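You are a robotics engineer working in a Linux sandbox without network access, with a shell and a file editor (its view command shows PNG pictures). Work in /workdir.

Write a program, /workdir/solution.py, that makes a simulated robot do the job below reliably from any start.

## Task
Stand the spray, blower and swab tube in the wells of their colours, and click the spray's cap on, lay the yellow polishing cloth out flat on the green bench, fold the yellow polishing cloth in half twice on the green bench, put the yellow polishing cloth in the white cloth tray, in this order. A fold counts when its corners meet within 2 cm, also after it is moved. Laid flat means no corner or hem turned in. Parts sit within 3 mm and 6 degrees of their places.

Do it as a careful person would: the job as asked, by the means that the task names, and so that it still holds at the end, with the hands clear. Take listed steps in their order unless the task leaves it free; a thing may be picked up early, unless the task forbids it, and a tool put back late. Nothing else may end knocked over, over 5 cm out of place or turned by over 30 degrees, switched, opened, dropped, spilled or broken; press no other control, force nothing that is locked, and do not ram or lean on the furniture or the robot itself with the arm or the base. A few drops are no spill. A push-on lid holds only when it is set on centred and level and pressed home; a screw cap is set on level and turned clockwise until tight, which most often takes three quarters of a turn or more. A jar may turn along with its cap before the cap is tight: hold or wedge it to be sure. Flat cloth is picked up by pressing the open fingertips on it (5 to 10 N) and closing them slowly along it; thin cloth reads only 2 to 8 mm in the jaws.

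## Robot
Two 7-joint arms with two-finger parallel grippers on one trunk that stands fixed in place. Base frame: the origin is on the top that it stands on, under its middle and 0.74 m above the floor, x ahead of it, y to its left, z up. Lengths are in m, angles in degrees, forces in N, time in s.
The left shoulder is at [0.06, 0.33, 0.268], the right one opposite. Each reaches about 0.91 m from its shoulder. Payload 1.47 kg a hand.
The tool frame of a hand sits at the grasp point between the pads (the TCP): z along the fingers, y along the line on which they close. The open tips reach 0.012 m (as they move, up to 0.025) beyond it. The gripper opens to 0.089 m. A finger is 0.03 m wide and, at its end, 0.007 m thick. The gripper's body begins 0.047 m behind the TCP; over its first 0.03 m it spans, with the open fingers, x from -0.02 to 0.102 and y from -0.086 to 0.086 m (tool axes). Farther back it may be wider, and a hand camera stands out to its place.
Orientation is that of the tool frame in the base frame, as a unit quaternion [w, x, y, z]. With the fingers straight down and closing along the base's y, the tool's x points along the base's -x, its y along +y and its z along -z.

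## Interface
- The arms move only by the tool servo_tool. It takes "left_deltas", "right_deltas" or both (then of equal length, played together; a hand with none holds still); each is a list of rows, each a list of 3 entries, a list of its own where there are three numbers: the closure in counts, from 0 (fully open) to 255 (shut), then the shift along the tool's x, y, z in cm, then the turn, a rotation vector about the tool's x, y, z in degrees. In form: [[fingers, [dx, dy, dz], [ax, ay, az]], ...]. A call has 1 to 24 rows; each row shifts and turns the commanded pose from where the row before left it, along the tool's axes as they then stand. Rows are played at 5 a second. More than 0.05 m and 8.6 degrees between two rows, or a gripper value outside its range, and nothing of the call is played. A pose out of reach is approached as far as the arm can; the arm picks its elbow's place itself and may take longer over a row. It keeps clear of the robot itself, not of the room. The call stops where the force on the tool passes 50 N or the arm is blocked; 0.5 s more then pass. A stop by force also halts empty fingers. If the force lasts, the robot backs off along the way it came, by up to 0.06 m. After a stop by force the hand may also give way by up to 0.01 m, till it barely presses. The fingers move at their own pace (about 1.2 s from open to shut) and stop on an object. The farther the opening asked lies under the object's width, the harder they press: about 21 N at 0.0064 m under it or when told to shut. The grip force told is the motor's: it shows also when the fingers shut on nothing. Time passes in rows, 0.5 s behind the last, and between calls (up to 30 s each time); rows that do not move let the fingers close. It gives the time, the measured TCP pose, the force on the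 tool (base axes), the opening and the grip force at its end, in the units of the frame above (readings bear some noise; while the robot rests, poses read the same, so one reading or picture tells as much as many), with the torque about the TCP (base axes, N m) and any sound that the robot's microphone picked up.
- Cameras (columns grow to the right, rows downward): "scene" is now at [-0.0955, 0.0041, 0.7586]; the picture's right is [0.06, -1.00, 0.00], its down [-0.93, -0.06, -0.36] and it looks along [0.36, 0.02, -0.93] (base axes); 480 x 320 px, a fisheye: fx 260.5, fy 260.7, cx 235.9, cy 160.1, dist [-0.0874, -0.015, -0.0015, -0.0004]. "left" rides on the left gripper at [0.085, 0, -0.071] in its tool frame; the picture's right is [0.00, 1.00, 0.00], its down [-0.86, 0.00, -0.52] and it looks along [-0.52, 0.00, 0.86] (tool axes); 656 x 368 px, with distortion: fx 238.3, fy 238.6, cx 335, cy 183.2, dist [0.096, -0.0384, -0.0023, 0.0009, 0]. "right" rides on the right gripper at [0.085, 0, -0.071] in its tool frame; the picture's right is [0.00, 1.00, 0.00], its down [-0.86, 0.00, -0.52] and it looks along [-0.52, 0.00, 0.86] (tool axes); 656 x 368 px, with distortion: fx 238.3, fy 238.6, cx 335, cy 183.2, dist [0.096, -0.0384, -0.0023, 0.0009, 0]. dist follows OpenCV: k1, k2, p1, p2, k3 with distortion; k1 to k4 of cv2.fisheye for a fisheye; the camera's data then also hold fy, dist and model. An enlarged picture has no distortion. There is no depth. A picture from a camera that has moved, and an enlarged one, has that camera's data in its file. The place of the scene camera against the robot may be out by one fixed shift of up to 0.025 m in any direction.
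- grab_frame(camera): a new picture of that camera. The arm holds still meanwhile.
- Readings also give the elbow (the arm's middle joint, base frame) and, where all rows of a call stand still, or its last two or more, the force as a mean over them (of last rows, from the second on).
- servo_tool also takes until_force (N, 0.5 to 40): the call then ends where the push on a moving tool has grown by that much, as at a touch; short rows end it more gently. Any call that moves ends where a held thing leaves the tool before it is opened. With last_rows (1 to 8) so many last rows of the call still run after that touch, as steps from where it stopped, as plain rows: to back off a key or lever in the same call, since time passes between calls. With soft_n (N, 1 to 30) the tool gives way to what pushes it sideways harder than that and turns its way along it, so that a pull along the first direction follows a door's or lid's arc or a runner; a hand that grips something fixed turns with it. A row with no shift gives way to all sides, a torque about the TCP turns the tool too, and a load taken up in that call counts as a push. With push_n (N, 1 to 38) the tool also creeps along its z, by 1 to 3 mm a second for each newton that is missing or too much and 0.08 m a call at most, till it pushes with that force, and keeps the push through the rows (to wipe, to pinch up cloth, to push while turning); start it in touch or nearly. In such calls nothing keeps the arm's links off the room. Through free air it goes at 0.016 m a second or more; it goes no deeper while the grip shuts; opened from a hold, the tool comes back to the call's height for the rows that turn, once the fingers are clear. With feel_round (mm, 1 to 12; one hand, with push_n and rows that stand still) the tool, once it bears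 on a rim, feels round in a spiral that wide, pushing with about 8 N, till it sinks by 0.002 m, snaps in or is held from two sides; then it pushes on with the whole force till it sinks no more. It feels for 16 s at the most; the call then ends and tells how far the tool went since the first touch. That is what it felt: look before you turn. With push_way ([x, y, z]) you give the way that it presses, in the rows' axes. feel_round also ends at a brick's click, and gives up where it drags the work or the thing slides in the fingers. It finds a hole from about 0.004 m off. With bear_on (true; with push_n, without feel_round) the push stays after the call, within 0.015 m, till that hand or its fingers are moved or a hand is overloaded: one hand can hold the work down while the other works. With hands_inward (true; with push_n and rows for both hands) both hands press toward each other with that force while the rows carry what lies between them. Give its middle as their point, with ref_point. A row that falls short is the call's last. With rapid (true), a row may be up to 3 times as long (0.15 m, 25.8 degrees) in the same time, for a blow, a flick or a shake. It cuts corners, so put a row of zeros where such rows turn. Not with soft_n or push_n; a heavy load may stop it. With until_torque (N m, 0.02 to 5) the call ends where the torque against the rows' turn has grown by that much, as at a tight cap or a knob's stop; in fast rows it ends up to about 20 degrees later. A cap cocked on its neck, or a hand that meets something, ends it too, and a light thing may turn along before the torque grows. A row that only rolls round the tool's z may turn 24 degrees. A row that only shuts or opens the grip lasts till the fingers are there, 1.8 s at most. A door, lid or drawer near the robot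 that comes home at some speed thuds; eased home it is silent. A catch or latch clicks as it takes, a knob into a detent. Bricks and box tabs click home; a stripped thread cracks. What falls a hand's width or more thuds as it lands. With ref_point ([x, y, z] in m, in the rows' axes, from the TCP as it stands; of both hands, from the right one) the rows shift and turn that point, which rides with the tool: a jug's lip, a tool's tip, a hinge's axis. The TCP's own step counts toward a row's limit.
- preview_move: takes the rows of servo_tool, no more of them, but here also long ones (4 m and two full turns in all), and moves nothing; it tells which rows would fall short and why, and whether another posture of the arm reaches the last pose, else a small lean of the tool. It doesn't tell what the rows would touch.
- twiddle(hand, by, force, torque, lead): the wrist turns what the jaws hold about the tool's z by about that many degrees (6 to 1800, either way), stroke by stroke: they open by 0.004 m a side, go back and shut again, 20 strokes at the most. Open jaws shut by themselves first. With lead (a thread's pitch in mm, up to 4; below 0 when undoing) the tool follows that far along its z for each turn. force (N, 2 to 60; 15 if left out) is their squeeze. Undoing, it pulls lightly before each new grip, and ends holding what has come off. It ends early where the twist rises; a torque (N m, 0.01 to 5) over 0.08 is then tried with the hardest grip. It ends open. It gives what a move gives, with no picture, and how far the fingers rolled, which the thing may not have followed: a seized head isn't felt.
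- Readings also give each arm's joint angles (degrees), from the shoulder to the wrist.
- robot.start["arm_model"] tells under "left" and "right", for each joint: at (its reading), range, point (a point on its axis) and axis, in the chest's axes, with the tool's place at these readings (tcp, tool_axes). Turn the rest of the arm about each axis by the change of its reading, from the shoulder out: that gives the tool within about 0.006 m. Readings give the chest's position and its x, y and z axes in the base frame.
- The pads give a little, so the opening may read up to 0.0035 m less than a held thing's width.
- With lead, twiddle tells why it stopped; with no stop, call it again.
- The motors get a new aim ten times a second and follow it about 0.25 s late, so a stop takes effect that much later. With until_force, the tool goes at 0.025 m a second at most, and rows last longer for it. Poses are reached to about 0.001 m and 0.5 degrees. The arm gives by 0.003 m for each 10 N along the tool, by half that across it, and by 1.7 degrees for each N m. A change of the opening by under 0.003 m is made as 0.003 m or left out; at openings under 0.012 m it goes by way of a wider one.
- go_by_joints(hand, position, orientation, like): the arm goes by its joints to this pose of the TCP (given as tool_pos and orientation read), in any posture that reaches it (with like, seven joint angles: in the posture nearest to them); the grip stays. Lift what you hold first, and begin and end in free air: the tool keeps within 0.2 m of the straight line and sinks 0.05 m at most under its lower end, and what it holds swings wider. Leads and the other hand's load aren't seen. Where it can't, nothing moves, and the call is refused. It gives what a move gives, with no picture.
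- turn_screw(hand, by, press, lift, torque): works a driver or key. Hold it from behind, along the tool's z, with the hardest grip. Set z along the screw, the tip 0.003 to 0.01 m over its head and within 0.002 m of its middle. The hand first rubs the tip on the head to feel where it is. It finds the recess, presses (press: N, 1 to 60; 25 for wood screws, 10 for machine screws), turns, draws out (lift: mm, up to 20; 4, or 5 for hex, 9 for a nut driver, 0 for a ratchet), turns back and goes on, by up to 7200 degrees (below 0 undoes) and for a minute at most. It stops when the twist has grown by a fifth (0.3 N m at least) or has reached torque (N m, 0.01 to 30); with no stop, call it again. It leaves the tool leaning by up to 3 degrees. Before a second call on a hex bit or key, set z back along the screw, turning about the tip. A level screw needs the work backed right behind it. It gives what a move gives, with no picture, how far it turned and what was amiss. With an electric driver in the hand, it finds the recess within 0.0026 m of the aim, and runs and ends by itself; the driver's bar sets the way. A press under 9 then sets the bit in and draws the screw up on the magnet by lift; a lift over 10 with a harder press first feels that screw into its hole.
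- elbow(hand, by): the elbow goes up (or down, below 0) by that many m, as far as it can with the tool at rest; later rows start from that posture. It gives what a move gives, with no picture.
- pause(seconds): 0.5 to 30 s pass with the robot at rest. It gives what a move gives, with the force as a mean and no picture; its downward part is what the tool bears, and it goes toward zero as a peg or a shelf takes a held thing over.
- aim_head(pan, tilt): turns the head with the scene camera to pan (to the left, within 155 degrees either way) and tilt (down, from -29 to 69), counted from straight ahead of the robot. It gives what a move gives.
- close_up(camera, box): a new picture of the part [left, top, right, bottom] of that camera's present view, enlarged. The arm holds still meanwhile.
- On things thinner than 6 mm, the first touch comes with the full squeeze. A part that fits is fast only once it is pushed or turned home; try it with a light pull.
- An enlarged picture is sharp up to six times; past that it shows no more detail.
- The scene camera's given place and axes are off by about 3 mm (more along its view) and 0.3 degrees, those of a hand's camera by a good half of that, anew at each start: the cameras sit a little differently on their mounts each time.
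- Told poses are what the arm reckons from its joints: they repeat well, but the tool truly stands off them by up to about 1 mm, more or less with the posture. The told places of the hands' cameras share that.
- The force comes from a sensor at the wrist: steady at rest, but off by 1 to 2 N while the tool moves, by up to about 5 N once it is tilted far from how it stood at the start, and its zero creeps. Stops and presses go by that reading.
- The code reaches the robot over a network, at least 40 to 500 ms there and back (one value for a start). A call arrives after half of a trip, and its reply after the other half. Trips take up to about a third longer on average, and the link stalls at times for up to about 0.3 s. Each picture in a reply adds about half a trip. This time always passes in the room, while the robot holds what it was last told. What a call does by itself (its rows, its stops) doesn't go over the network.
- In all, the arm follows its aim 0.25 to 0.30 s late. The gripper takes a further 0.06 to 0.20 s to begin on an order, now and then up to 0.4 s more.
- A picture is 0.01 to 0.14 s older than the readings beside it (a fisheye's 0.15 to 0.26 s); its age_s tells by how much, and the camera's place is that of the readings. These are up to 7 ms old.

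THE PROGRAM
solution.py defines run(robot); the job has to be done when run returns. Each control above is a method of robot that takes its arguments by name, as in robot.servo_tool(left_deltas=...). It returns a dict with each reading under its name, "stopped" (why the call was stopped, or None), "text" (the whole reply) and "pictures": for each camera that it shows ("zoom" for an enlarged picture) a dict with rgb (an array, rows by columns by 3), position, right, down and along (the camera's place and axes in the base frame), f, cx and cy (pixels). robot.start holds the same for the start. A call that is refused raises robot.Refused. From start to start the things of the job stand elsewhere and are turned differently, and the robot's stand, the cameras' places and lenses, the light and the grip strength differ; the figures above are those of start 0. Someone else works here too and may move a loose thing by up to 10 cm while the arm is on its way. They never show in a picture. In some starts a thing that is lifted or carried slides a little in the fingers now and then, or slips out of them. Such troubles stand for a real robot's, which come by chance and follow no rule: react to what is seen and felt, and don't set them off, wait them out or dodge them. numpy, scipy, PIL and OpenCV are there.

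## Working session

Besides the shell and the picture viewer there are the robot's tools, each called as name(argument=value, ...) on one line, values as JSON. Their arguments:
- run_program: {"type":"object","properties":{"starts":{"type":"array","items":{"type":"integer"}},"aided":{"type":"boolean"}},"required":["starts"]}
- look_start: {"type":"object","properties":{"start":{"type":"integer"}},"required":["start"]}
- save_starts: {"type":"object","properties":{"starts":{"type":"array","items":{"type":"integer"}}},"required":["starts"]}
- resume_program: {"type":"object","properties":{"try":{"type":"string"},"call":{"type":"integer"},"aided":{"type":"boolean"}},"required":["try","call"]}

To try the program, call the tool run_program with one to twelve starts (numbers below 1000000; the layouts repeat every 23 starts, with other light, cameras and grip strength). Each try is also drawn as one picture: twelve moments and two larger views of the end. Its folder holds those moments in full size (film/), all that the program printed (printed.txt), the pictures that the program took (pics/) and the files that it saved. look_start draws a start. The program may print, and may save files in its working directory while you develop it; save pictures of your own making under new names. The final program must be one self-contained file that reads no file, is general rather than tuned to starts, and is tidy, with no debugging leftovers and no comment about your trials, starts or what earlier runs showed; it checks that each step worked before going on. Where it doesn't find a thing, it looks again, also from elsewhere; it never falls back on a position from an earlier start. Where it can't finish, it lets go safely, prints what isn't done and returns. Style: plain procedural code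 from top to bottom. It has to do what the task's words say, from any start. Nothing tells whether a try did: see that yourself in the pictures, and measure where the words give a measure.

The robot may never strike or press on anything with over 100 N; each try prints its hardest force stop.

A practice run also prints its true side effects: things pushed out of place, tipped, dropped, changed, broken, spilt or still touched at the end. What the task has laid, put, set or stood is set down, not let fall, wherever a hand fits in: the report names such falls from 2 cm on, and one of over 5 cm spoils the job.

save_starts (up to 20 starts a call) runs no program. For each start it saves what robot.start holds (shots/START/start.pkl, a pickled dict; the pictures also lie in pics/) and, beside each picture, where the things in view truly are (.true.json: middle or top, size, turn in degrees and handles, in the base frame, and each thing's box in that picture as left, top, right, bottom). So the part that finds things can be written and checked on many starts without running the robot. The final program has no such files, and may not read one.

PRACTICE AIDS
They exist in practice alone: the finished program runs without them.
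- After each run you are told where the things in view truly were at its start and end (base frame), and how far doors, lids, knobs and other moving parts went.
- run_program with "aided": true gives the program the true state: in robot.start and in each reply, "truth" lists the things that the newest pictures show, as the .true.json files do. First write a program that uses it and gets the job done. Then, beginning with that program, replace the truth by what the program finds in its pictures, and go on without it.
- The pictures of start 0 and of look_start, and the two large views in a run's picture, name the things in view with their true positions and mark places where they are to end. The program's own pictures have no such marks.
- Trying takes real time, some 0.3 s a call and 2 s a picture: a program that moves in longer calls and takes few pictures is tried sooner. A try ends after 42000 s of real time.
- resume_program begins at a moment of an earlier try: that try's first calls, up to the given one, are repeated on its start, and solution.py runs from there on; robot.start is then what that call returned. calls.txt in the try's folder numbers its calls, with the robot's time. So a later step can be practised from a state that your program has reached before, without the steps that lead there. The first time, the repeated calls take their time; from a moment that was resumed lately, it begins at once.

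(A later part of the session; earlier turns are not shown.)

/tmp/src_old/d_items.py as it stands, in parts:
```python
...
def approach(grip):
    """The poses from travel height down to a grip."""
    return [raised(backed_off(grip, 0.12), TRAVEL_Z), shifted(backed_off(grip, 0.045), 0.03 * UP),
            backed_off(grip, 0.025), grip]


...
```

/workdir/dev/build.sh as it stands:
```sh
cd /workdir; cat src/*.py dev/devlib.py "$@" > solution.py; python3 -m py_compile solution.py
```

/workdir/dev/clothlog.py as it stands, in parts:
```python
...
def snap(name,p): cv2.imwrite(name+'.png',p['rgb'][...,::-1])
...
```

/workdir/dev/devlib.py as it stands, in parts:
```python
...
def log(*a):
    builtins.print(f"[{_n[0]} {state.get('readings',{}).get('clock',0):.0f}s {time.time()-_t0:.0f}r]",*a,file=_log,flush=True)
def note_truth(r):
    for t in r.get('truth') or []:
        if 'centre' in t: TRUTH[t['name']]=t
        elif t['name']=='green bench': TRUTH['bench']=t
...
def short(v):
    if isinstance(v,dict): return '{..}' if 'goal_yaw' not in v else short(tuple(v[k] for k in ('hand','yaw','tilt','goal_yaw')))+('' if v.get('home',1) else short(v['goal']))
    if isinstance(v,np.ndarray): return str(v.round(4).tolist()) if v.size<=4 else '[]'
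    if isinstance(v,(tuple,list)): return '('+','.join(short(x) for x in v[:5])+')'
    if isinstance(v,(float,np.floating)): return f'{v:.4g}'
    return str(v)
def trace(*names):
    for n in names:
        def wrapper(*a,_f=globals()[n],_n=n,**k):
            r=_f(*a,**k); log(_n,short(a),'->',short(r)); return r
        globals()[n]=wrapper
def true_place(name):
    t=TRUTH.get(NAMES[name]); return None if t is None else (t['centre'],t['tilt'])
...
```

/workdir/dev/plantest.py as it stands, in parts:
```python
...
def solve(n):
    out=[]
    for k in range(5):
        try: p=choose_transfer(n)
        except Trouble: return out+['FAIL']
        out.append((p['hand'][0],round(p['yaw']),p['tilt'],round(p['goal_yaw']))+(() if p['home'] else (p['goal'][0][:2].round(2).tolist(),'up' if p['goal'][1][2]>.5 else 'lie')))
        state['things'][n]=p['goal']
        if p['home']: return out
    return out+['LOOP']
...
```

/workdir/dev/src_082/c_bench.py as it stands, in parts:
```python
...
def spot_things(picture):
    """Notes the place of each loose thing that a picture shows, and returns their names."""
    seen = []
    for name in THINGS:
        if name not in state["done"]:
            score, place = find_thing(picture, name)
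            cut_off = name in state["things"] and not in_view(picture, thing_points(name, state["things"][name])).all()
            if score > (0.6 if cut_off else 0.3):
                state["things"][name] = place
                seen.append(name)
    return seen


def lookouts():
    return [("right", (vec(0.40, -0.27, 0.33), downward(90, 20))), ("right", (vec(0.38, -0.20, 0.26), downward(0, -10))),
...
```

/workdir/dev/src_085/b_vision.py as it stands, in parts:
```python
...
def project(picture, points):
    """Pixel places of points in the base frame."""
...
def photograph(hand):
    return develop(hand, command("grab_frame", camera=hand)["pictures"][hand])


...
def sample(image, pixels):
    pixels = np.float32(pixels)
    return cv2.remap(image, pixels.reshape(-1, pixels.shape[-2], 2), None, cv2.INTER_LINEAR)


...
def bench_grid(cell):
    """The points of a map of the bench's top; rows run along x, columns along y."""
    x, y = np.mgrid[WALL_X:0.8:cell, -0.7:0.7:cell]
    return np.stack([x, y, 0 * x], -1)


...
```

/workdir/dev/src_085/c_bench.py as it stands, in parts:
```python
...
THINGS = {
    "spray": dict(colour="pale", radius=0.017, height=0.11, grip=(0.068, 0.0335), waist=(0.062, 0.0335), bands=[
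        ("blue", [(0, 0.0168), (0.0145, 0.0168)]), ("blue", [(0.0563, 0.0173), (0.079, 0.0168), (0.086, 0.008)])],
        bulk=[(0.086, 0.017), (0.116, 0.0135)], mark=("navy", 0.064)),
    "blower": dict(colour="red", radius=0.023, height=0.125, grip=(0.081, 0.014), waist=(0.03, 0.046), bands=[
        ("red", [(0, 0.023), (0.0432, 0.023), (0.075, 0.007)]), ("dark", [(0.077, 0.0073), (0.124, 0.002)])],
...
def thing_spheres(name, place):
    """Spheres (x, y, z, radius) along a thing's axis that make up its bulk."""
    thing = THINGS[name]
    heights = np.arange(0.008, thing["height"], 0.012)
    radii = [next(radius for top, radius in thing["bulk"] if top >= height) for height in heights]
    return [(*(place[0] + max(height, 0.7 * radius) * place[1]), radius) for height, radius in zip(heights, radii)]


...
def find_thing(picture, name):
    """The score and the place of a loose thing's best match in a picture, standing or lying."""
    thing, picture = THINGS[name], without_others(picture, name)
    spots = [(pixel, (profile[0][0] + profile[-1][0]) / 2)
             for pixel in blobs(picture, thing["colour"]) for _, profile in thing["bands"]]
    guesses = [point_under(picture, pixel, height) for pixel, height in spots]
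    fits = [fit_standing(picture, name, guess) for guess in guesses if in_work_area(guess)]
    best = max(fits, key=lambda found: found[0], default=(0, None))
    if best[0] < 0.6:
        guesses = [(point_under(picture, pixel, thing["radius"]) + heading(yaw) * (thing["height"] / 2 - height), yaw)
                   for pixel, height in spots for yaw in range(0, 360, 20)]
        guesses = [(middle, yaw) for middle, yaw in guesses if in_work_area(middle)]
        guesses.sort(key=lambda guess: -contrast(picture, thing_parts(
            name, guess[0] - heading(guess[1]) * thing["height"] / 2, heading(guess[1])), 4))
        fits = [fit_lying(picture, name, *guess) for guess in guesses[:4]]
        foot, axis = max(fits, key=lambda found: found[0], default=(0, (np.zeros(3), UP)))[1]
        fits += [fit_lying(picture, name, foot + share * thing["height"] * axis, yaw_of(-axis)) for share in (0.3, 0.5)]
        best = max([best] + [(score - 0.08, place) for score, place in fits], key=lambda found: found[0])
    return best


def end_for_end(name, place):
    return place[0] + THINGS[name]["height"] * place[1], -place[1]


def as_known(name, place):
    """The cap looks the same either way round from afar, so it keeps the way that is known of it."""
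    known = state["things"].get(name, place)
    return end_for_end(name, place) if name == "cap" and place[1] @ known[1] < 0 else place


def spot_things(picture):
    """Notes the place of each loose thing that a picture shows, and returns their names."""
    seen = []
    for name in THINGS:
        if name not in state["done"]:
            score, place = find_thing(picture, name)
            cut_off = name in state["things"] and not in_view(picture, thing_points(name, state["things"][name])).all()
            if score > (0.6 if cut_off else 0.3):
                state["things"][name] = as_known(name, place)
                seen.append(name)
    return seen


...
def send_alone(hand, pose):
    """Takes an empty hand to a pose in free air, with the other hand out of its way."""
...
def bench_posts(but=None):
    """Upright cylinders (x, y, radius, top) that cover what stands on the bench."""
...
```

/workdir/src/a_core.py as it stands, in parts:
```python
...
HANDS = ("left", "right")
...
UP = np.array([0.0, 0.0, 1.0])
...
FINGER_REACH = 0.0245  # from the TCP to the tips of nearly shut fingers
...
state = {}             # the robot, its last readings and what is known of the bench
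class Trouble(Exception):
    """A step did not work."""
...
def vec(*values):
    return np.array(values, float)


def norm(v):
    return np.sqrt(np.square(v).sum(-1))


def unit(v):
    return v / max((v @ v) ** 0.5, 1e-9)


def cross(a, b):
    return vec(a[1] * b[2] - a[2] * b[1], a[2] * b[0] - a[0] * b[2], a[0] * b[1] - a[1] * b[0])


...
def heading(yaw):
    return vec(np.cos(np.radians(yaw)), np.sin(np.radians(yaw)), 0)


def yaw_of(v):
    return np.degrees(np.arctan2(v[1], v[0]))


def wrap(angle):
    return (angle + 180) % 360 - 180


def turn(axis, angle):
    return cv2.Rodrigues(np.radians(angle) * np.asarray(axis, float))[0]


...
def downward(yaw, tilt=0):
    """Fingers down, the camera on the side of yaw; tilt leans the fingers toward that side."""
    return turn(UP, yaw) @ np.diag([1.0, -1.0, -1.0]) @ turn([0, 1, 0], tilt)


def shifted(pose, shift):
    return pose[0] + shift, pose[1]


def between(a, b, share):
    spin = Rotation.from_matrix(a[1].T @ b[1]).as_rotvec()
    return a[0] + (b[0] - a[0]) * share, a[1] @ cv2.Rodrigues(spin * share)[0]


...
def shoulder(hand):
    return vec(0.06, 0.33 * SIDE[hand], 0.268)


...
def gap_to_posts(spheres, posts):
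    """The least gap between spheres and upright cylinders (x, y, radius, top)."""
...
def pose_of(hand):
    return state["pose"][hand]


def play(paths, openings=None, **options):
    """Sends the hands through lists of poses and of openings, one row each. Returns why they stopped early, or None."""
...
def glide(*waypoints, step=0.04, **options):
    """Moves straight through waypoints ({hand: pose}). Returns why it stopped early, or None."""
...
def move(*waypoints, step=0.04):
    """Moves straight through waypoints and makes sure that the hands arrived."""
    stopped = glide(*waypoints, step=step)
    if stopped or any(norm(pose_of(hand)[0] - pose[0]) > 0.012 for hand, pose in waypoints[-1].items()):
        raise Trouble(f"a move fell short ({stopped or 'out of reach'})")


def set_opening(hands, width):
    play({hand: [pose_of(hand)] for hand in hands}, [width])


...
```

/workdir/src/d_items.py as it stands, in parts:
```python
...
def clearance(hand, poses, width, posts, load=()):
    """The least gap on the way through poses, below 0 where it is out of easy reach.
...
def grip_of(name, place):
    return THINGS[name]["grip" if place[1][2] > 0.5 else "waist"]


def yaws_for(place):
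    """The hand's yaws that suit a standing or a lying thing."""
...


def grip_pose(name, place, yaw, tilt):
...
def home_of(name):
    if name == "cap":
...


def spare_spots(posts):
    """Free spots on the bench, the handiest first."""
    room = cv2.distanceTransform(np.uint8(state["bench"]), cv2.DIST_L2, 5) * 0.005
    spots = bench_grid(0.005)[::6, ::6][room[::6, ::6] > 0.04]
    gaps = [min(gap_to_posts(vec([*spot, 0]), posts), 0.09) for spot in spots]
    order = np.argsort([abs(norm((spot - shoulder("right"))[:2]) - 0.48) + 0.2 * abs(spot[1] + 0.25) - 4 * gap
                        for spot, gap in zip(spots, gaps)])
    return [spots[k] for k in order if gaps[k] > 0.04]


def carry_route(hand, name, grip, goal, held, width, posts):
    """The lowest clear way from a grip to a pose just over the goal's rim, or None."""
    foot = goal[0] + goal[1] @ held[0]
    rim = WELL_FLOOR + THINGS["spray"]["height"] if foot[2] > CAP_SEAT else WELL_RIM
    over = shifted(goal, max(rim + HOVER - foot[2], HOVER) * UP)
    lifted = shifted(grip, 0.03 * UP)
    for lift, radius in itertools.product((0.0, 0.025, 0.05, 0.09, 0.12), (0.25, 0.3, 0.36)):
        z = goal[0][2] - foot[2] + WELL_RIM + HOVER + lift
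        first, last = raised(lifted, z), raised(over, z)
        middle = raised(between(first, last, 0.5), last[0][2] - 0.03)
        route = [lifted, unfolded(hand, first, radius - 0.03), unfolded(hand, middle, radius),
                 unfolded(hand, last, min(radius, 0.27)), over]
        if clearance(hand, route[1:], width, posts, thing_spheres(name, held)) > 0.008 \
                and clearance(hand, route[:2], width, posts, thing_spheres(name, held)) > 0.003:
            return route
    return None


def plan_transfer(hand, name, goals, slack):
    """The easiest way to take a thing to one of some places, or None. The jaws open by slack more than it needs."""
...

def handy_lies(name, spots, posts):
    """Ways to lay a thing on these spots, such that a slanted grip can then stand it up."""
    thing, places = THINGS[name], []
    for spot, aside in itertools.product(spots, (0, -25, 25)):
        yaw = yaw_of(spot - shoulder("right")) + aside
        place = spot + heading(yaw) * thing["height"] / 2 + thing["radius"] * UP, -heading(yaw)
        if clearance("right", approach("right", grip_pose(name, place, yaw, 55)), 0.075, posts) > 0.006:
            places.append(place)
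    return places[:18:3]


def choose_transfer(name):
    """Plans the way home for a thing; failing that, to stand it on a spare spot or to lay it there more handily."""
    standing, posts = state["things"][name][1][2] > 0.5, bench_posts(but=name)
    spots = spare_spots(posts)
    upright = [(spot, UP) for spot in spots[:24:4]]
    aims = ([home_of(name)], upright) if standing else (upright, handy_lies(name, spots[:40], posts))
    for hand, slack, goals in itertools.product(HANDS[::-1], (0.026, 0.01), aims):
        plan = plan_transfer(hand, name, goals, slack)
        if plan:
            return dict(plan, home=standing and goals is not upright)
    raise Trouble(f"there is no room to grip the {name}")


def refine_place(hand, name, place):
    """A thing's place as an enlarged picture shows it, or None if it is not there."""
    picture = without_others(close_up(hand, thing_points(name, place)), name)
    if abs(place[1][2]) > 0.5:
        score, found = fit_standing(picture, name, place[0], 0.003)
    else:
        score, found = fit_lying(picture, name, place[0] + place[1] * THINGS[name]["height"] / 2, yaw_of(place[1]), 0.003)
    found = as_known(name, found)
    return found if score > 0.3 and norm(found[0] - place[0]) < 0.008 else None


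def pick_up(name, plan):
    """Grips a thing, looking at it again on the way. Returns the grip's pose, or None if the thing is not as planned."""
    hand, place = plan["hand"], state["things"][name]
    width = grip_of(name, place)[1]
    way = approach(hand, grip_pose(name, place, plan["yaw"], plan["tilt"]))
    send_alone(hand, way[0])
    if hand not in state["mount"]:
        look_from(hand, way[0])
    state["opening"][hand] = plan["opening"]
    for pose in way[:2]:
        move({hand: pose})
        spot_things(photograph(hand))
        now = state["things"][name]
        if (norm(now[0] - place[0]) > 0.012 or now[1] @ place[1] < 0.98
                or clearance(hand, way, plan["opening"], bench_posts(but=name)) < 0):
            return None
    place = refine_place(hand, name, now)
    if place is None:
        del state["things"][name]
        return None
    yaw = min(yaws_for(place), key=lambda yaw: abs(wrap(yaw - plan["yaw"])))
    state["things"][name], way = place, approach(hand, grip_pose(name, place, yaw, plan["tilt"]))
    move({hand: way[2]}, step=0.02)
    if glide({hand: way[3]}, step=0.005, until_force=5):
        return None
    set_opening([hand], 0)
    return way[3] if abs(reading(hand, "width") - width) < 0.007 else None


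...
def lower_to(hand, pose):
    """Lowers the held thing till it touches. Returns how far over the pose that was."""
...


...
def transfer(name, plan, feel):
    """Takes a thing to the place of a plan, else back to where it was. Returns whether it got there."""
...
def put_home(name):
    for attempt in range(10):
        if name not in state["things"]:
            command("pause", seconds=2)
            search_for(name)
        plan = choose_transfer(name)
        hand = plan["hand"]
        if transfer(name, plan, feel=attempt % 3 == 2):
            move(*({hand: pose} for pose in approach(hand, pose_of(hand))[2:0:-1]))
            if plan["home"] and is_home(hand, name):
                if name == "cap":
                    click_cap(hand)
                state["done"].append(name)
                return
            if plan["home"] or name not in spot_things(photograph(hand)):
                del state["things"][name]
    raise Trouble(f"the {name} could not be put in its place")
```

```bash
cd /workdir; python3 - <<'P'
p='src/c_bench.py'; s=open(p).read()
s=s.replace('''    if best[0] < 0.6:
        guesses = [(point_under''','''    if best[0] < (0.8 if name == "cap" else 0.6):
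        guesses = [(point_under''')
s=s.replace('''def spot_things(picture):''','''def as_seen(picture, place):
    """The cap's place, the right way round by what an enlarged picture shows of its nearer end: its foot is hollow."""
    foot, axis = place
    sight = unit(picture["position"] - foot)
    end = foot + (sight @ axis > 0) * THINGS["cap"]["height"] * axis
    across = end + np.linspace(-0.012, 0.012, 13)[:, None] * unit(cross(axis, sight))
    light = sample(picture["light"], project(picture, [across]))[0]
    hollow = light[3:-3].mean() < 0.68 * min(light[0], light[-1])
    return end_for_end("cap", place) if abs(sight @ axis) > 0.25 and hollow == (sight @ axis > 0) else place


def spot_things(picture):''')
open(p,'w').write(s)
p='src/d_items.py'; s=open(p).read()
old=s[s.index("def spare_spots(posts):"):s.index("def carry_route(")]
s=s.replace(old,'''def spare_spots(posts):
    """Free spots on the bench, well apart, the handiest first."""
    room = cv2.distanceTransform(np.uint8(state["bench"]), cv2.DIST_L2, 5) * 0.005
    spots, chosen = bench_grid(0.005)[::6, ::6][room[::6, ::6] > 0.04], []
    gaps = [min(gap_to_posts(vec([*spot, 0]), posts), 0.09) for spot in spots]
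    order = np.argsort([abs(norm((spot - shoulder("right"))[:2]) - 0.48) + 0.2 * abs(spot[1] + 0.25) - 4 * gap
                        for spot, gap in zip(spots, gaps)])
    for k in order:
        if gaps[k] > 0.04 and spots[k][0] > 0.12 and all(norm(spots[k] - other) > 0.05 for other in chosen):
            chosen.append(spots[k])
    return chosen


''')
old=s[s.index("def handy_lies("):s.index("def refine_place(")]
s=s.replace(old,'''def handy_lies(name, spots, posts):
    """Ways to lay a thing on these spots, such that a slanted grip can then stand it up."""
    thing, places = THINGS[name], []
    for spot, hand, aside in itertools.product(spots, HANDS[::-1], (0, -25, 25)):
        yaw = yaw_of(spot - shoulder(hand)) + aside
        place = spot + heading(yaw) * thing["height"] / 2 + thing["radius"] * UP, -heading(yaw)
        if len(places) < 24 and clearance(hand, approach(hand, grip_pose(name, place, yaw, 55)), 0.075, posts) > 0.006:
            places.append(place)
    return places[::3]


def choose_transfer(name):
    """Plans the way home for a thing; failing that, to stand it on a spare spot or to lay it there more handily."""
    standing, posts = state["things"][name][1][2] > 0.5, bench_posts(but=name)
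    spots = [spot for spot in spare_spots(posts) if not standing or norm(spot - state["things"][name][0]) > 0.05]
    upright = [(spot, UP) for spot in spots[:8]]
    aims = ([home_of(name)], upright) if standing else (upright, handy_lies(name, spots, posts))
    for hand, slack, goals in itertools.product(HANDS[::-1], (0.026, 0.01), aims):
        plan = plan_transfer(hand, name, goals, slack)
        if plan:
            return dict(plan, home=standing and goals is not upright)
    return None


def plan_drag(name):
    """A hand and its poses to straddle a lying thing and drag it toward more room, or None."""
    place, posts = state["things"][name], bench_posts(but=name)
    spheres, (height, width) = np.array(thing_spheres(name, place)), grip_of(name, place)
    spot, bench = place[0] + height * place[1], bench_grid(0.005)[state["bench"]]
    low, high = np.percentile(bench[:, :2], (3, 97), axis=0)

    def room(shift):
        return gap_to_posts(spheres + [*shift, 0], posts)
    shifts = [length * heading(yaw) for length in (0.025, 0.05, 0.08) for yaw in range(0, 360, 15)]
    shifts = [shift for shift in shifts if np.all(low < (spot + shift)[:2]) and np.all((spot + shift)[:2] < high)
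              and all(room(share * shift) > min(room(0 * shift), 0.004) - 0.001 for share in (0.1, 0.3, 0.6, 1))]
    shifts.sort(key=lambda shift: 0.1 * norm(spot + shift - [0.4, -0.05, 0]) - min(room(shift), 0.05))
    for shift, tilt, hand, yaw in itertools.product(shifts[:8], (0, -15, 15, -30), HANDS[::-1], yaws_for(place)):
        axes = downward(yaw, tilt)
        pose = spot + (0.4 * width + 0.015 * abs(axes[2, 0])) * UP - FINGER_REACH * axes[:, 2], axes
        if all(clearance(hand, approach(hand, shifted(pose, share * shift + 0.003 * UP)), 0.6 * width, posts) > 0
               for share in (0, 0.5, 1)):
            return hand, pose, shift
    return None


def drag_clear(name):
    """Drags a lying thing out of a spot where it cannot be gripped."""
    drag = plan_drag(name) if abs(state["things"][name][1][2]) < 0.5 else None
    if drag is None:
        raise Trouble(f"there is no room to grip the {name}")
    hand, pose, shift = drag
    way = approach(hand, pose)
    send_alone(hand, way[0])
    state["opening"][hand] = 0.6 * grip_of(name, state["things"][name])[1]
    move({hand: way[1]}, {hand: shifted(pose, 0.012 * UP)}, step=0.02)
    lower_to(hand, pose)
    play({hand: [shifted(pose_of(hand), share * shift) for share in np.r_[0, np.linspace(0, 1, 16), 1, 1]]},
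         push_n=4, push_way=(-UP @ pose[1]).tolist())
    glide({hand: shifted(pose_of(hand), 0.03 * UP)}, step=0.01)
    del state["things"][name]


''')
s=s.replace('''    found = as_known(name, found)
    return found if score > 0.3 and norm(found[0] - place[0]) < 0.008 else None
''','''    found = as_known(name, found)
    if score < 0.3 or norm(found[0] - place[0]) > 0.008:
        return None
    return as_seen(picture, found) if name == "cap" else found
''')
s=s.replace('''    yaw = min(yaws_for(place), key=lambda yaw: abs(wrap(yaw - plan["yaw"])))
    state["things"][name], way = place, approach(hand, grip_pose(name, place, yaw, plan["tilt"]))
''','''    state["things"][name] = place
    if place[1] @ now[1] < 0:
        return None
    yaw = min(yaws_for(place), key=lambda yaw: abs(wrap(yaw - plan["yaw"])))
    way = approach(hand, grip_pose(name, place, yaw, plan["tilt"]))
''')
s=s.replace('''        plan = choose_transfer(name)
        hand = plan["hand"]
        if transfer(name, plan, feel=attempt % 3 == 2):
''','''        plan = choose_transfer(name)
        if plan is None:
            drag_clear(name)
        elif transfer(name, plan, feel=attempt % 3 == 2):
            hand = plan["hand"]
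''').replace("for attempt in range(10):","for attempt in range(14):")
open(p,'w').write(s)
p='dev/plantest.py'; s=open(p).read()
s=s.replace('''    for k in range(5):
        try: p=choose_transfer(n)
        except Trouble: return out+['FAIL']
''','''    for k in range(7):
        p=choose_transfer(n)
        if p is None:
            pl=state['things'][n]; d=plan_drag(n) if abs(pl[1][2])<.5 else None
            if d is None: return out+['FAIL']
            state['things'][n]=(pl[0]+d[2],pl[1]); out.append(('drag',d[0][0],d[2][:2].round(2).tolist())); continue
''')
open(p,'w').write(s)
P
(python3 dev/plantest.py lie 2 > /tmp/lie2.txt &  python3 dev/plantest.py lie 1 > /tmp/lie1.txt; wait); cat /tmp/lie1.txt /tmp/lie2.txt | tr -d "' " | cut -c1-200
```

```text
10spray[0.3-0.39]163gap0.008[(r,-17,-20,75,[0.18,0.13],lie),(r,75,45,75,[0.29,-0.01],up),(r,30,-20,30)]4
11blower[0.39-0.4]73gap0.009[(r,73,-30,150,[0.41,-0.01],up),(r,45,-10,45)]4
11swabtube[0.52-0.38]175gap0.043[(r,-5,55,0,[0.44,-0.22],up),(r,75,-10,75)]2
2spray[0.18-0.38]-11gap0.004[FAIL]1
22blower[0.43-0.4]-53gap0.011[(r,-53,-30,-75,[0.38,-0.04],up),(r,45,-10,45)]4
4swabtube[0.18-0.34]-177gap0.009[(r,3,-30,-40,[0.5,-0.04],lie),(r,140,-20,-165,[0.17,-0.01],up),(r,75,-10,75)]6
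13cap[0.36-0.38]53gap0.039[(r,0,-36,141,[0.42,0.04],lie),(r,141,-36,150,[0.41,0.05],up),(r,30,-20,30)]7
12spray[0.18-0.21]-44gap0.012[(l,-44,0,-109,[0.22,0.13],lie),(r,71,45,75,[0.17,0.02],up),(r,60,-20,60)]4
18blower[0.49-0.46]94gap0.011[(r,94,-30,150,[0.41,-0.01],up),(r,45,-20,45)]3
12swabtube[0.25-0.34]137gap0.07[(r,-43,-30,77,[0.18,0.18],lie),(r,77,45,75,[0.17,0.02],up),(r,75,0,75)]4
9cap[-0.07-0.18]155gap0.111[(l,-25,-20,-39,[0.42,0.04],lie),(r,141,-36,150,[0.41,0.11],up),(r,-15,-30,15)]9
20spray[0.56-0.39]-109gap0.011[(r,-109,-20,-75,[0.35,-0.04],up),(r,30,-20,30)]6
19blower[0.34-0.33]152gap0.012[(r,-28,0,-37,[0.52,-0.02],lie),(r,143,-30,-165,[0.17,0.08],up),(r,60,0,60)]6
11swabtube[0.54-0.38]-145gap0.023[(r,-145,-20,-60,[0.41,-0.01],up),(r,75,-10,75)]3
15cap[0.13-0.25]-180gap0.024[(r,75,-36,122,[0.3,-0.05],lie),(r,122,-36,150,[0.41,-0.01],up),(r,30,-20,30)]5
12spray[0.17-0.21]106gap0.032[(r,106,-36,135,[0.44,-0.16],up),(r,30,-20,30)]3
1blower[0.22-0.29]140gap0.046[(r,-40,-30,-50,[0.36,-0.03],lie),(r,130,-30,150,[0.41,0.08],up),(r,60,0,60)]6
22swabtube[0.14-0.26]-21gap0.013[(l,-21,-20,-131,[0.53,0.2],lie),(r,49,45,60,[0.14,0.02],up),(r,75,-10,75)]4
22cap[0.47-0.38]137gap0.037[(r,-43,0,-53,[0.51,-0.26],lie),(r,127,-30,150,[0.44,-0.01],up),(r,30,-20,30)]5
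7spray[0.23-0.44]0gap0.005[FAIL]1
8blower[0.28-0.32]131gap0.028[(r,-49,-20,-44,[0.42,-0.02],lie),(r,136,-30,-180,[0.32,0.02],up),(r,60,0,60)]6
21swabtube[0.37-0.4]80gap0.026[(r,80,-20,150,[0.41,-0.01],up),(r,75,-10,75)]5
17cap[0.2-0.24]-96gap0.009[FAIL]2
19spray[0.07-0.19]33gap0.04[(r,33,-30,45,[0.47,0.02],up),(r,45,-20,45)]2
7swabtube[0.43-0.46]-158gap0.001[(r,-158,-20,-75,[0.35,-0.07],up),(r,75,-20,75)]3
13cap[0.33-0.41]-119gap0.06[(r,-119,-36,-75,[0.41,-0.01],up),(r,30,-20,30)]4
21spray[0.37-0.39]78gap0.004[(r,78,-20,150,[0.41,-0.01],up),(r,30,-20,30)]6
9blower[0.36-0.41]71gap0.017[(r,71,-30,150,[0.41,-0.01],up),(r,45,-20,45)]3
22swabtube[0.17-0.29]7gap0.0[(drag,l,[-0.02,0.08]),(l,-173,0,-49,[0.41,-0.07],lie),(r,131,-20,135,[0.47,0.05],up),(r,75,-10,75)]6
3cap[0.23-0.4]162gap0.089[(l,45,-30,-128,[0.51,0.24],lie),(r,52,55,75,[0.29,0.02],up),(r,30,-20,30)]7
12spray[0.24-0.31]-138gap0.018[(r,42,-20,71,[0.22,0.13],lie),(r,71,45,75,[0.17,0.02],up),(r,60,-20,60)]4
11blower[0.33-0.37]-7gap0.011[(r,-7,-30,-60,[0.41,0.05],up),(r,45,-10,45)]3
8swabtube[0.41-0.34]2gap0.049[(r,2,-30,0,[0.53,-0.34],up),(r,45,0,75)]2
10cap[0.53-0.37]-83gap0.017[(r,-83,-36,-75,[0.41,-0.01],up),(r,30,-20,30)]5
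15spray[0.45-0.38]-137gap0.008[(r,-137,-20,-75,[0.35,-0.04],up),(r,30,-20,30)]2
1blower[0.17-0.26]-75gap0.032[(r,105,-36,-50,[0.36,-0.03],lie),(r,130,-30,150,[0.41,0.08],up),(r,60,0,60)]5
10swabtube[0.52-0.4]38gap0.045[(r,38,-20,150,[0.41,-0.01],up),(r,75,-10,75)]4
9cap[0.01-0.17]-118gap0.082[(r,30,-36,141,[0.42,0.04],lie),(r,141,-36,150,[0.41,0.11],up),(r,-15,-30,15)]6
10spray[0.33-0.39]-65gap0.006[(drag,r,[-0.08,0.0]),(r,-65,-36,-75,[0.41,-0.01],up),(r,30,-20,30)]4
4blower[0.43-0.39]152gap0.025[(r,-28,0,-32,[0.55,0.02],lie),(r,148,-30,135,[0.5,0.05],up),(r,45,-10,45)]6
10swabtube[0.44-0.34]175gap0.004[(drag,r,[0.06,-0.06]),(r,-5,0,-25,[0.57,0.09],lie),(r,155,-20,-180,[0.29,-0.01],up),(r,75,-10,75)]6
4spray[0.14-0.28]128gap0.005[FAIL]1
20blower[0.52-0.37]4gap0.021[(r,4,-30,-45,[0.47,0.11],up),(r,45,-10,45)]3
0swabtube[0.36-0.18]88gap0.032[(r,88,-20,105,[0.53,-0.34],up),(r,45,0,75)]4
20cap[0.36-0.39]129gap0.048[(r,105,55,-34,[0.48,0.04],lie),(r,146,-36,150,[0.41,-0.01],up),(r,30,-20,30)]7
```

```bash
cd /workdir
cat > dev/e43.py <<'P'
trace('search_for','set_cap_on','plan_drag')
CUR={}; DROPPED=[]; DRAGGED=[]
_choose=choose_transfer
def choose_transfer(name):
    CUR['name']=name
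    if abs(state['things'][name][1][2])<.5 and name not in DRAGGED and plan_drag(name):
        DRAGGED.append(name); log('forced drag',true_place(name)); return None
    r=_choose(name); log('believed',name,short(state['things'][name]),'true',true_place(name),'plan',short(r)); return r
_seen=as_seen
def as_seen(p,place):
    r=_seen(p,place); foot,axis=place; sight=unit(p['position']-foot); end=foot+(sight@axis>0)*.03*axis
    v=sample(p['light'],project(p,[end+np.linspace(-.012,.012,13)[:,None]*unit(cross(axis,sight))]))[0]
    log('as_seen',round(sight@axis,2),round(v[3:-3].mean()/min(v[0],v[-1]),2),'flip' if r is not place else '',true_place('cap')); snap(f'cap{_n[0]}',p); return r
_carry=carry
def carry(hand,route):
    n=CUR['name']
    if n not in DROPPED:
        DROPPED.append(n); glide({hand:route[0]},{hand:route[1]}); p=pose_of(hand); q=between(p,route[2],0.25)
        q=(q[0]+[0,0,0.01],q[1]@turn([1,0,0],14)@turn([0,1,0],-14)); glide({hand:q}); set_opening([hand],0.07); glide({hand:shifted(p,0.06*UP)}); set_opening([hand],0); photograph(hand); log('DROPPED',true_place(n)); return False
    return _carry(hand,route)
def do_cloth(): pass
_run=run
def run(robot):
    note_truth(robot.start); _run(robot)
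P
sh dev/build.sh dev/clothlog.py dev/hooks.py dev/e43.py; python3 dev/plantest.py std > /tmp/std2.txt; diff <(sed 's/ [0-9]*$//' /tmp/std.txt) <(sed 's/ [0-9]*$//' /tmp/std2.txt)
```

```text
(no output)
```

run_program(starts=[1,3,8,10,12,15,19,22], aided=true)

```text
start 1: the program ran to its end; ended at 394 s after 228 calls; force stops 0; side effects: pl cap on the floor; pl swabs on the floor; picture: runs/086_start1/film.png
truly, at the start (base frame, m): cleaner spray middle [0.275, -0.362, 0.055], turned 29.0 degrees; dust blower middle [0.118, -0.224, 0.063], turned -90.0 degrees; swab tube middle [0.587, -0.326, 0.045], turned -157.0 degrees; spray cap middle [0.51, -0.358, 0.015], turned -42.0 degrees; yellow polishing cloth middle [0.262, 0.199, 0.02], its own corners [[0.325, 0.157, 0.001], [0.372, 0.218, 0.014], [0.195, 0.275, 0.001], [0.24, 0.071, 0.003]], 23% lying open; green bench top [0.21, 0.05, 0.0], turned 90.0 degrees; white cloth tray top [0.43, -0.17, 0.004], turned 90.0 degrees; white cloth tray middle [0.43, -0.17, 0.013], turned 90.0 degrees
truly, at the end (base frame, m): cleaner spray middle [0.24, -0.201, 0.06], turned 88.0 degrees; dust blower middle [0.206, -0.178, 0.022], turned -78.0 degrees; swab tube middle [0.564, -0.58, -0.725], turned -18.0 degrees; spray cap middle [0.087, -0.569, -0.726], turned -52.0 degrees; yellow polishing cloth middle [0.262, 0.199, 0.02], its own corners [[0.325, 0.157, 0.001], [0.372, 0.218, 0.014], [0.195, 0.275, 0.001], [0.24, 0.071, 0.003]], 23% lying open; green bench top [0.21, 0.05, 0.0], turned 90.0 degrees; white cloth tray top [0.43, -0.17, 0.004], turned 90.0 degrees; red test lead middle [0.258, 0.66, 0.003]; red plug middle [0.131, 0.634, 0.006], turned 90.0 degrees; red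 plug middle [0.131, 0.686, 0.006], turned 90.0 degrees; yellow test lead middle [0.258, 0.776, 0.003]; yellow plug middle [0.134, 0.75, 0.006], turned 90.0 degrees; white cloth tray middle [0.43, -0.17, 0.013], turned 90.0 degrees; yellow plug middle [0.134, 0.802, 0.006], turned 90.0 degrees
Not done: putting the blower in its place, as go_by_joints was refused: it found no way there; nothing moved.
Not done: putting the swab tube in its place, as the swab tube was not found.
Not done: putting the cap in its place, as the cap was not found.

start 3: the program ran to its end; ended at 405 s after 247 calls; force stops 0; side effects: pl blower on the floor; picture: runs/086_start3/film.png
truly, at the start (base frame, m): cleaner spray middle [0.374, -0.37, 0.055], turned 68.0 degrees; dust blower middle [0.547, -0.373, 0.063], turned 29.0 degrees; swab tube middle [0.453, -0.38, 0.045], turned 74.0 degrees; spray cap middle [0.191, -0.333, 0.015], turned 112.0 degrees; yellow polishing cloth middle [0.308, 0.209, 0.018], its own corners [[0.354, 0.169, 0.001], [0.425, 0.195, 0.016], [0.244, 0.293, 0.001], [0.226, 0.107, 0.001]], 25% lying open; green bench top [0.21, 0.0, 0.0], turned 90.0 degrees; white cloth tray top [0.43, -0.22, 0.004], turned 90.0 degrees; white cloth tray middle [0.43, -0.22, 0.013], turned 90.0 degrees
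truly, at the end (base frame, m): 
Not done: putting the blower in its place, as the blower was not found.
Not done: putting the cap in its place, as there is no room to grip the cap.

start 8: the program ran to its end; ended at 316 s after 181 calls; force stops 0; side effects: pl blower on the floor; picture: runs/086_start8/film.png
truly, at the start (base frame, m): cleaner spray middle [0.206, -0.312, 0.055], turned 63.0 degrees; dust blower middle [0.328, -0.324, 0.063], turned -52.0 degrees; swab tube middle [0.465, -0.325, 0.045], turned -62.0 degrees; spray cap middle [0.138, -0.251, 0.015], turned 120.0 degrees; yellow polishing cloth middle [0.368, 0.213, 0.02], its own corners [[0.439, 0.17, 0.001], [0.473, 0.241, 0.009], [0.273, 0.253, 0.001], [0.362, 0.115, 0.001]], 23% lying open; green bench top [0.21, 0.05, 0.0], turned 90.0 degrees; white cloth tray top [0.43, -0.17, 0.004], turned 90.0 degrees; white cloth tray middle [0.43, -0.17, 0.013], turned 90.0 degrees
truly, at the end (base frame, m): cleaner spray middle [0.179, -0.358, 0.017], turned -33.0 degrees; dust blower middle [-0.105, -0.409, -0.718], turned 170.0 degrees; swab tube middle [0.24, -0.074, 0.05], turned 80.0 degrees; spray cap middle [0.138, -0.251, 0.015], turned 120.0 degrees; yellow polishing cloth middle [0.368, 0.213, 0.02], its own corners [[0.439, 0.17, 0.001], [0.473, 0.241, 0.009], [0.273, 0.253, 0.001], [0.362, 0.115, 0.001]], 23% lying open; green bench top [0.21, 0.05, 0.0], turned 90.0 degrees; white cloth tray top [0.43, -0.17, 0.004], turned 90.0 degrees; red test lead middle [0.258, 0.66, 0.003]; red plug middle [0.131, 0.634, 0.006], turned 90.0 degrees; red plug middle [0.131, 0.686, 0.006], turned 90.0 degrees; yellow test lead middle [0.258, 0.776, 0.003]; yellow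 plug middle [0.134, 0.75, 0.006], turned 90.0 degrees; white cloth tray middle [0.43, -0.17, 0.013], turned 90.0 degrees; yellow plug middle [0.134, 0.802, 0.006], turned 90.0 degrees
Not done: putting the spray in its place, as go_by_joints was refused: it found no way there; nothing moved.
Not done: putting the blower in its place, as the blower was not found.
Not done: putting the cap in its place, as the spray is not in its well.

start 10: the program ran to its end; ended at 406 s after 256 calls; force stops 0; side effects: pl blower on the floor; picture: runs/086_start10/film.png
truly, at the start (base frame, m): cleaner spray middle [0.314, -0.363, 0.055], turned -36.0 degrees; dust blower middle [0.551, -0.38, 0.063], turned -41.0 degrees; swab tube middle [0.482, -0.378, 0.045], turned -113.0 degrees; spray cap middle [0.38, -0.385, 0.015], turned -95.0 degrees; yellow polishing cloth middle [0.341, 0.171, 0.017], its own corners [[0.399, 0.141, 0.001], [0.453, 0.197, 0.004], [0.281, 0.252, 0.001], [0.294, 0.036, 0.002]], 26% lying open; green bench top [0.21, 0.0, 0.0], turned 90.0 degrees; white cloth tray top [0.43, -0.22, 0.004], turned 90.0 degrees; white cloth tray middle [0.43, -0.22, 0.013], turned 90.0 degrees
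truly, at the end (base frame, m): cleaner spray middle [0.241, -0.251, 0.06], turned -42.0 degrees; swab tube middle [0.239, -0.125, 0.05], turned -88.0 degrees; spray cap middle [0.403, -0.343, 0.015], turned 9.0 degrees; yellow polishing cloth middle [0.341, 0.171, 0.017], its own corners [[0.399, 0.141, 0.001], [0.453, 0.197, 0.004], [0.281, 0.252, 0.001], [0.294, 0.036, 0.002]], 26% lying open; green bench top [0.21, 0.0, 0.0], turned 90.0 degrees; white cloth tray top [0.43, -0.22, 0.004], turned 90.0 degrees; red test lead middle [0.258, 0.61, 0.003]; red plug middle [0.131, 0.584, 0.006], turned 90.0 degrees; yellow test lead middle [0.258, 0.726, 0.003]; red plug middle [0.131, 0.636, 0.006], turned 90.0 degrees; yellow plug middle [0.134, 0.7, 0.006], turned 90.0 degrees; white cloth tray middle [0.43, -0.22, 0.013], turned 90.0 degrees; yellow plug middle [0.134, 0.752, 0.006], turned 90.0 degrees
Not done: putting the blower in its place, as the blower was not found.
Not done: putting the cap in its place, as there is no room to grip the cap.

start 12: the program ran to its end; ended at 436 s after 243 calls; force stops 0; side effects: pl cap on the floor; pl swabs on the floor; picture: runs/086_start12/film.png
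truly, at the start (base frame, m): cleaner spray middle [0.241, -0.262, 0.055], turned 45.0 degrees; dust blower middle [0.027, -0.126, 0.063], turned -64.0 degrees; swab tube middle [0.388, -0.328, 0.045], turned 174.0 degrees; spray cap middle [0.553, -0.341, 0.015], turned 82.0 degrees; yellow polishing cloth middle [0.362, 0.184, 0.019], its own corners [[0.398, 0.154, 0.001], [0.467, 0.185, 0.015], [0.318, 0.245, 0.001], [0.305, 0.075, 0.001]], 22% lying open; green bench top [0.21, 0.05, 0.0], turned 90.0 degrees; white cloth tray top [0.43, -0.17, 0.004], turned 90.0 degrees; white cloth tray middle [0.43, -0.17, 0.013], turned 90.0 degrees
truly, at the end (base frame, m): cleaner spray middle [0.24, -0.201, 0.06], turned -60.0 degrees; dust blower middle [0.241, -0.136, 0.068], turned -19.0 degrees; swab tube middle [0.355, -0.871, -0.725], turned -157.0 degrees; spray cap middle [-0.073, -0.152, -0.726], turned 157.0 degrees; yellow polishing cloth middle [0.362, 0.184, 0.019], its own corners [[0.398, 0.154, 0.001], [0.467, 0.185, 0.015], [0.318, 0.245, 0.001], [0.305, 0.075, 0.001]], 22% lying open; green bench top [0.21, 0.05, 0.0], turned 90.0 degrees; white cloth tray top [0.43, -0.17, 0.004], turned 90.0 degrees; red test lead middle [0.258, 0.66, 0.003]; red plug middle [0.131, 0.634, 0.006], turned 90.0 degrees; red plug middle [0.131, 0.686, 0.006], turned 90.0 degrees; yellow test lead middle [0.258, 0.776, 0.003]; yellow plug middle [0.134, 0.75, 0.006], turned 90.0 degrees; white cloth tray middle [0.43, -0.17, 0.013], turned 90.0 degrees; yellow plug middle [0.134, 0.802, 0.006], turned 90.0 degrees
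Not done: putting the swab tube in its place, as the swab tube was not found.
Not done: putting the cap in its place, as the cap was not found.

start 15: the program ran to its end; ended at 414 s after 279 calls; force stops 0; side effects: pl swabs on the floor; picture: runs/086_start15/film.png
truly, at the start (base frame, m): cleaner spray middle [0.407, -0.381, 0.055], turned -20.0 degrees; dust blower middle [0.265, -0.335, 0.063], turned -97.0 degrees; swab tube middle [0.572, -0.363, 0.045], turned 146.0 degrees; spray cap middle [0.152, -0.19, 0.015], turned -116.0 degrees; yellow polishing cloth middle [0.319, 0.168, 0.018], its own corners [[0.377, 0.161, 0.001], [0.421, 0.212, 0.02], [0.227, 0.181, 0.001], [0.326, 0.053, 0.001]], 22% lying open; green bench top [0.21, 0.0, 0.0], turned 90.0 degrees; white cloth tray top [0.43, -0.22, 0.004], turned 90.0 degrees; white cloth tray middle [0.43, -0.22, 0.013], turned 90.0 degrees
truly, at the end (base frame, m): cleaner spray middle [0.24, -0.25, 0.06], turned 56.0 degrees; dust blower middle [0.141, -0.361, 0.022], turned 177.0 degrees; swab tube middle [0.495, -0.622, -0.725], turned -9.0 degrees; spray cap middle [0.156, -0.234, 0.014], turned -178.0 degrees; yellow polishing cloth middle [0.319, 0.168, 0.018], its own corners [[0.377, 0.161, 0.001], [0.421, 0.212, 0.02], [0.227, 0.181, 0.001], [0.326, 0.053, 0.001]], 22% lying open; green bench top [0.21, 0.0, 0.0], turned 90.0 degrees; white cloth tray top [0.43, -0.22, 0.004], turned 90.0 degrees; red test lead middle [0.258, 0.61, 0.003]; red plug middle [0.131, 0.584, 0.006], turned 90.0 degrees; yellow test lead middle [0.258, 0.726, 0.003]; red plug middle [0.131, 0.636, 0.006], turned 90.0 degrees; yellow plug middle [0.134, 0.7, 0.006], turned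 90.0 degrees; white cloth tray middle [0.43, -0.22, 0.013], turned 90.0 degrees; yellow plug middle [0.134, 0.752, 0.006], turned 90.0 degrees
Not done: putting the blower in its place, as there is no room to grip the blower.
Not done: putting the swab tube in its place, as the swab tube was not found.
Not done: putting the cap in its place, as the cap could not be put in its place.

start 19: the program ran to its end; ended at 338 s after 218 calls; force stops 0; side effects: pl blower on the floor; picture: runs/086_start19/film.png
truly, at the start (base frame, m): cleaner spray middle [0.1, -0.163, 0.055], turned -161.0 degrees; dust blower middle [0.336, -0.329, 0.063], turned -29.0 degrees; swab tube middle [0.531, -0.327, 0.045], turned -180.0 degrees; spray cap middle [0.187, -0.33, 0.015], turned -66.0 degrees; yellow polishing cloth middle [0.355, 0.182, 0.015], its own corners [[0.393, 0.137, 0.001], [0.463, 0.152, 0.015], [0.268, 0.284, 0.002], [0.252, 0.098, 0.001]], 27% lying open; green bench top [0.21, 0.05, 0.0], turned 90.0 degrees; white cloth tray top [0.43, -0.17, 0.004], turned 90.0 degrees; white cloth tray middle [0.43, -0.17, 0.013], turned 90.0 degrees
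truly, at the end (base frame, m): cleaner spray middle [0.24, -0.201, 0.06], turned -178.0 degrees; dust blower middle [0.32, -0.716, -0.718], turned 171.0 degrees; swab tube middle [0.241, -0.075, 0.05], turned -69.0 degrees; spray cap middle [0.24, -0.201, 0.106], turned -78.0 degrees; yellow polishing cloth middle [0.355, 0.182, 0.015], its own corners [[0.393, 0.137, 0.001], [0.463, 0.152, 0.015], [0.268, 0.284, 0.002], [0.252, 0.098, 0.001]], 27% lying open; green bench top [0.21, 0.05, 0.0], turned 90.0 degrees; white cloth tray top [0.43, -0.17, 0.004], turned 90.0 degrees; red test lead middle [0.258, 0.66, 0.003]; red plug middle [0.131, 0.634, 0.006], turned 90.0 degrees; red plug middle [0.131, 0.686, 0.006], turned 90.0 degrees; yellow test lead middle [0.258, 0.776, 0.003]; yellow plug middle [0.134, 0.75, 0.006], turned 90.0 degrees; white cloth tray middle [0.43, -0.17, 0.013], turned 90.0 degrees; yellow plug middle [0.134, 0.802, 0.006], turned 90.0 degrees
Not done: putting the blower in its place, as the blower was not found.

start 22: the program ran to its end; ended at 641 s after 348 calls; force stops 0; side effects: pl tray was pushed out of place; picture: runs/086_start22/film.png
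truly, at the start (base frame, m): cleaner spray middle [0.569, -0.364, 0.055], turned 28.0 degrees; dust blower middle [0.422, -0.403, 0.063], turned 28.0 degrees; swab tube middle [0.178, -0.277, 0.045], turned 138.0 degrees; spray cap middle [0.501, -0.374, 0.015], turned -35.0 degrees; yellow polishing cloth middle [0.297, 0.14, 0.019], its own corners [[0.353, 0.09, 0.001], [0.406, 0.147, 0.013], [0.221, 0.222, 0.001], [0.261, 0.034, 0.001]], 22% lying open; green bench top [0.21, 0.0, 0.0], turned 90.0 degrees; white cloth tray top [0.43, -0.22, 0.004], turned 90.0 degrees; white cloth tray middle [0.43, -0.22, 0.013], turned 90.0 degrees
truly, at the end (base frame, m): cleaner spray middle [0.24, -0.25, 0.06], turned 103.0 degrees; dust blower middle [0.24, -0.186, 0.068], turned -11.0 degrees; swab tube middle [0.139, -0.18, 0.015], turned -99.0 degrees; spray cap middle [0.41, 0.02, 0.014], turned 55.0 degrees; yellow polishing cloth middle [0.259, 0.18, 0.01], its own corners [[0.378, 0.159, 0.018], [0.406, 0.205, 0.004], [0.135, 0.215, 0.001], [0.246, 0.064, 0.001]], 26% lying open; green bench top [0.21, 0.0, 0.0], turned 90.0 degrees; white cloth tray top [0.171, 0.054, 0.013], turned 114.0 degrees; red test lead middle [0.258, 0.61, 0.003]; red plug middle [0.131, 0.584, 0.006], turned 90.0 degrees; yellow test lead middle [0.258, 0.726, 0.003]; red plug middle [0.131, 0.636, 0.006], turned 90.0 degrees; yellow plug middle [0.134, 0.7, 0.006], turned 90.0 degrees; yellow plug middle [0.134, 0.752, 0.006], turned 90.0 degrees
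Not done: putting the swab tube in its place, as go_by_joints was refused: it found no way there; nothing moved.
Not done: putting the cap in its place, as the cap could not be put in its place.
```

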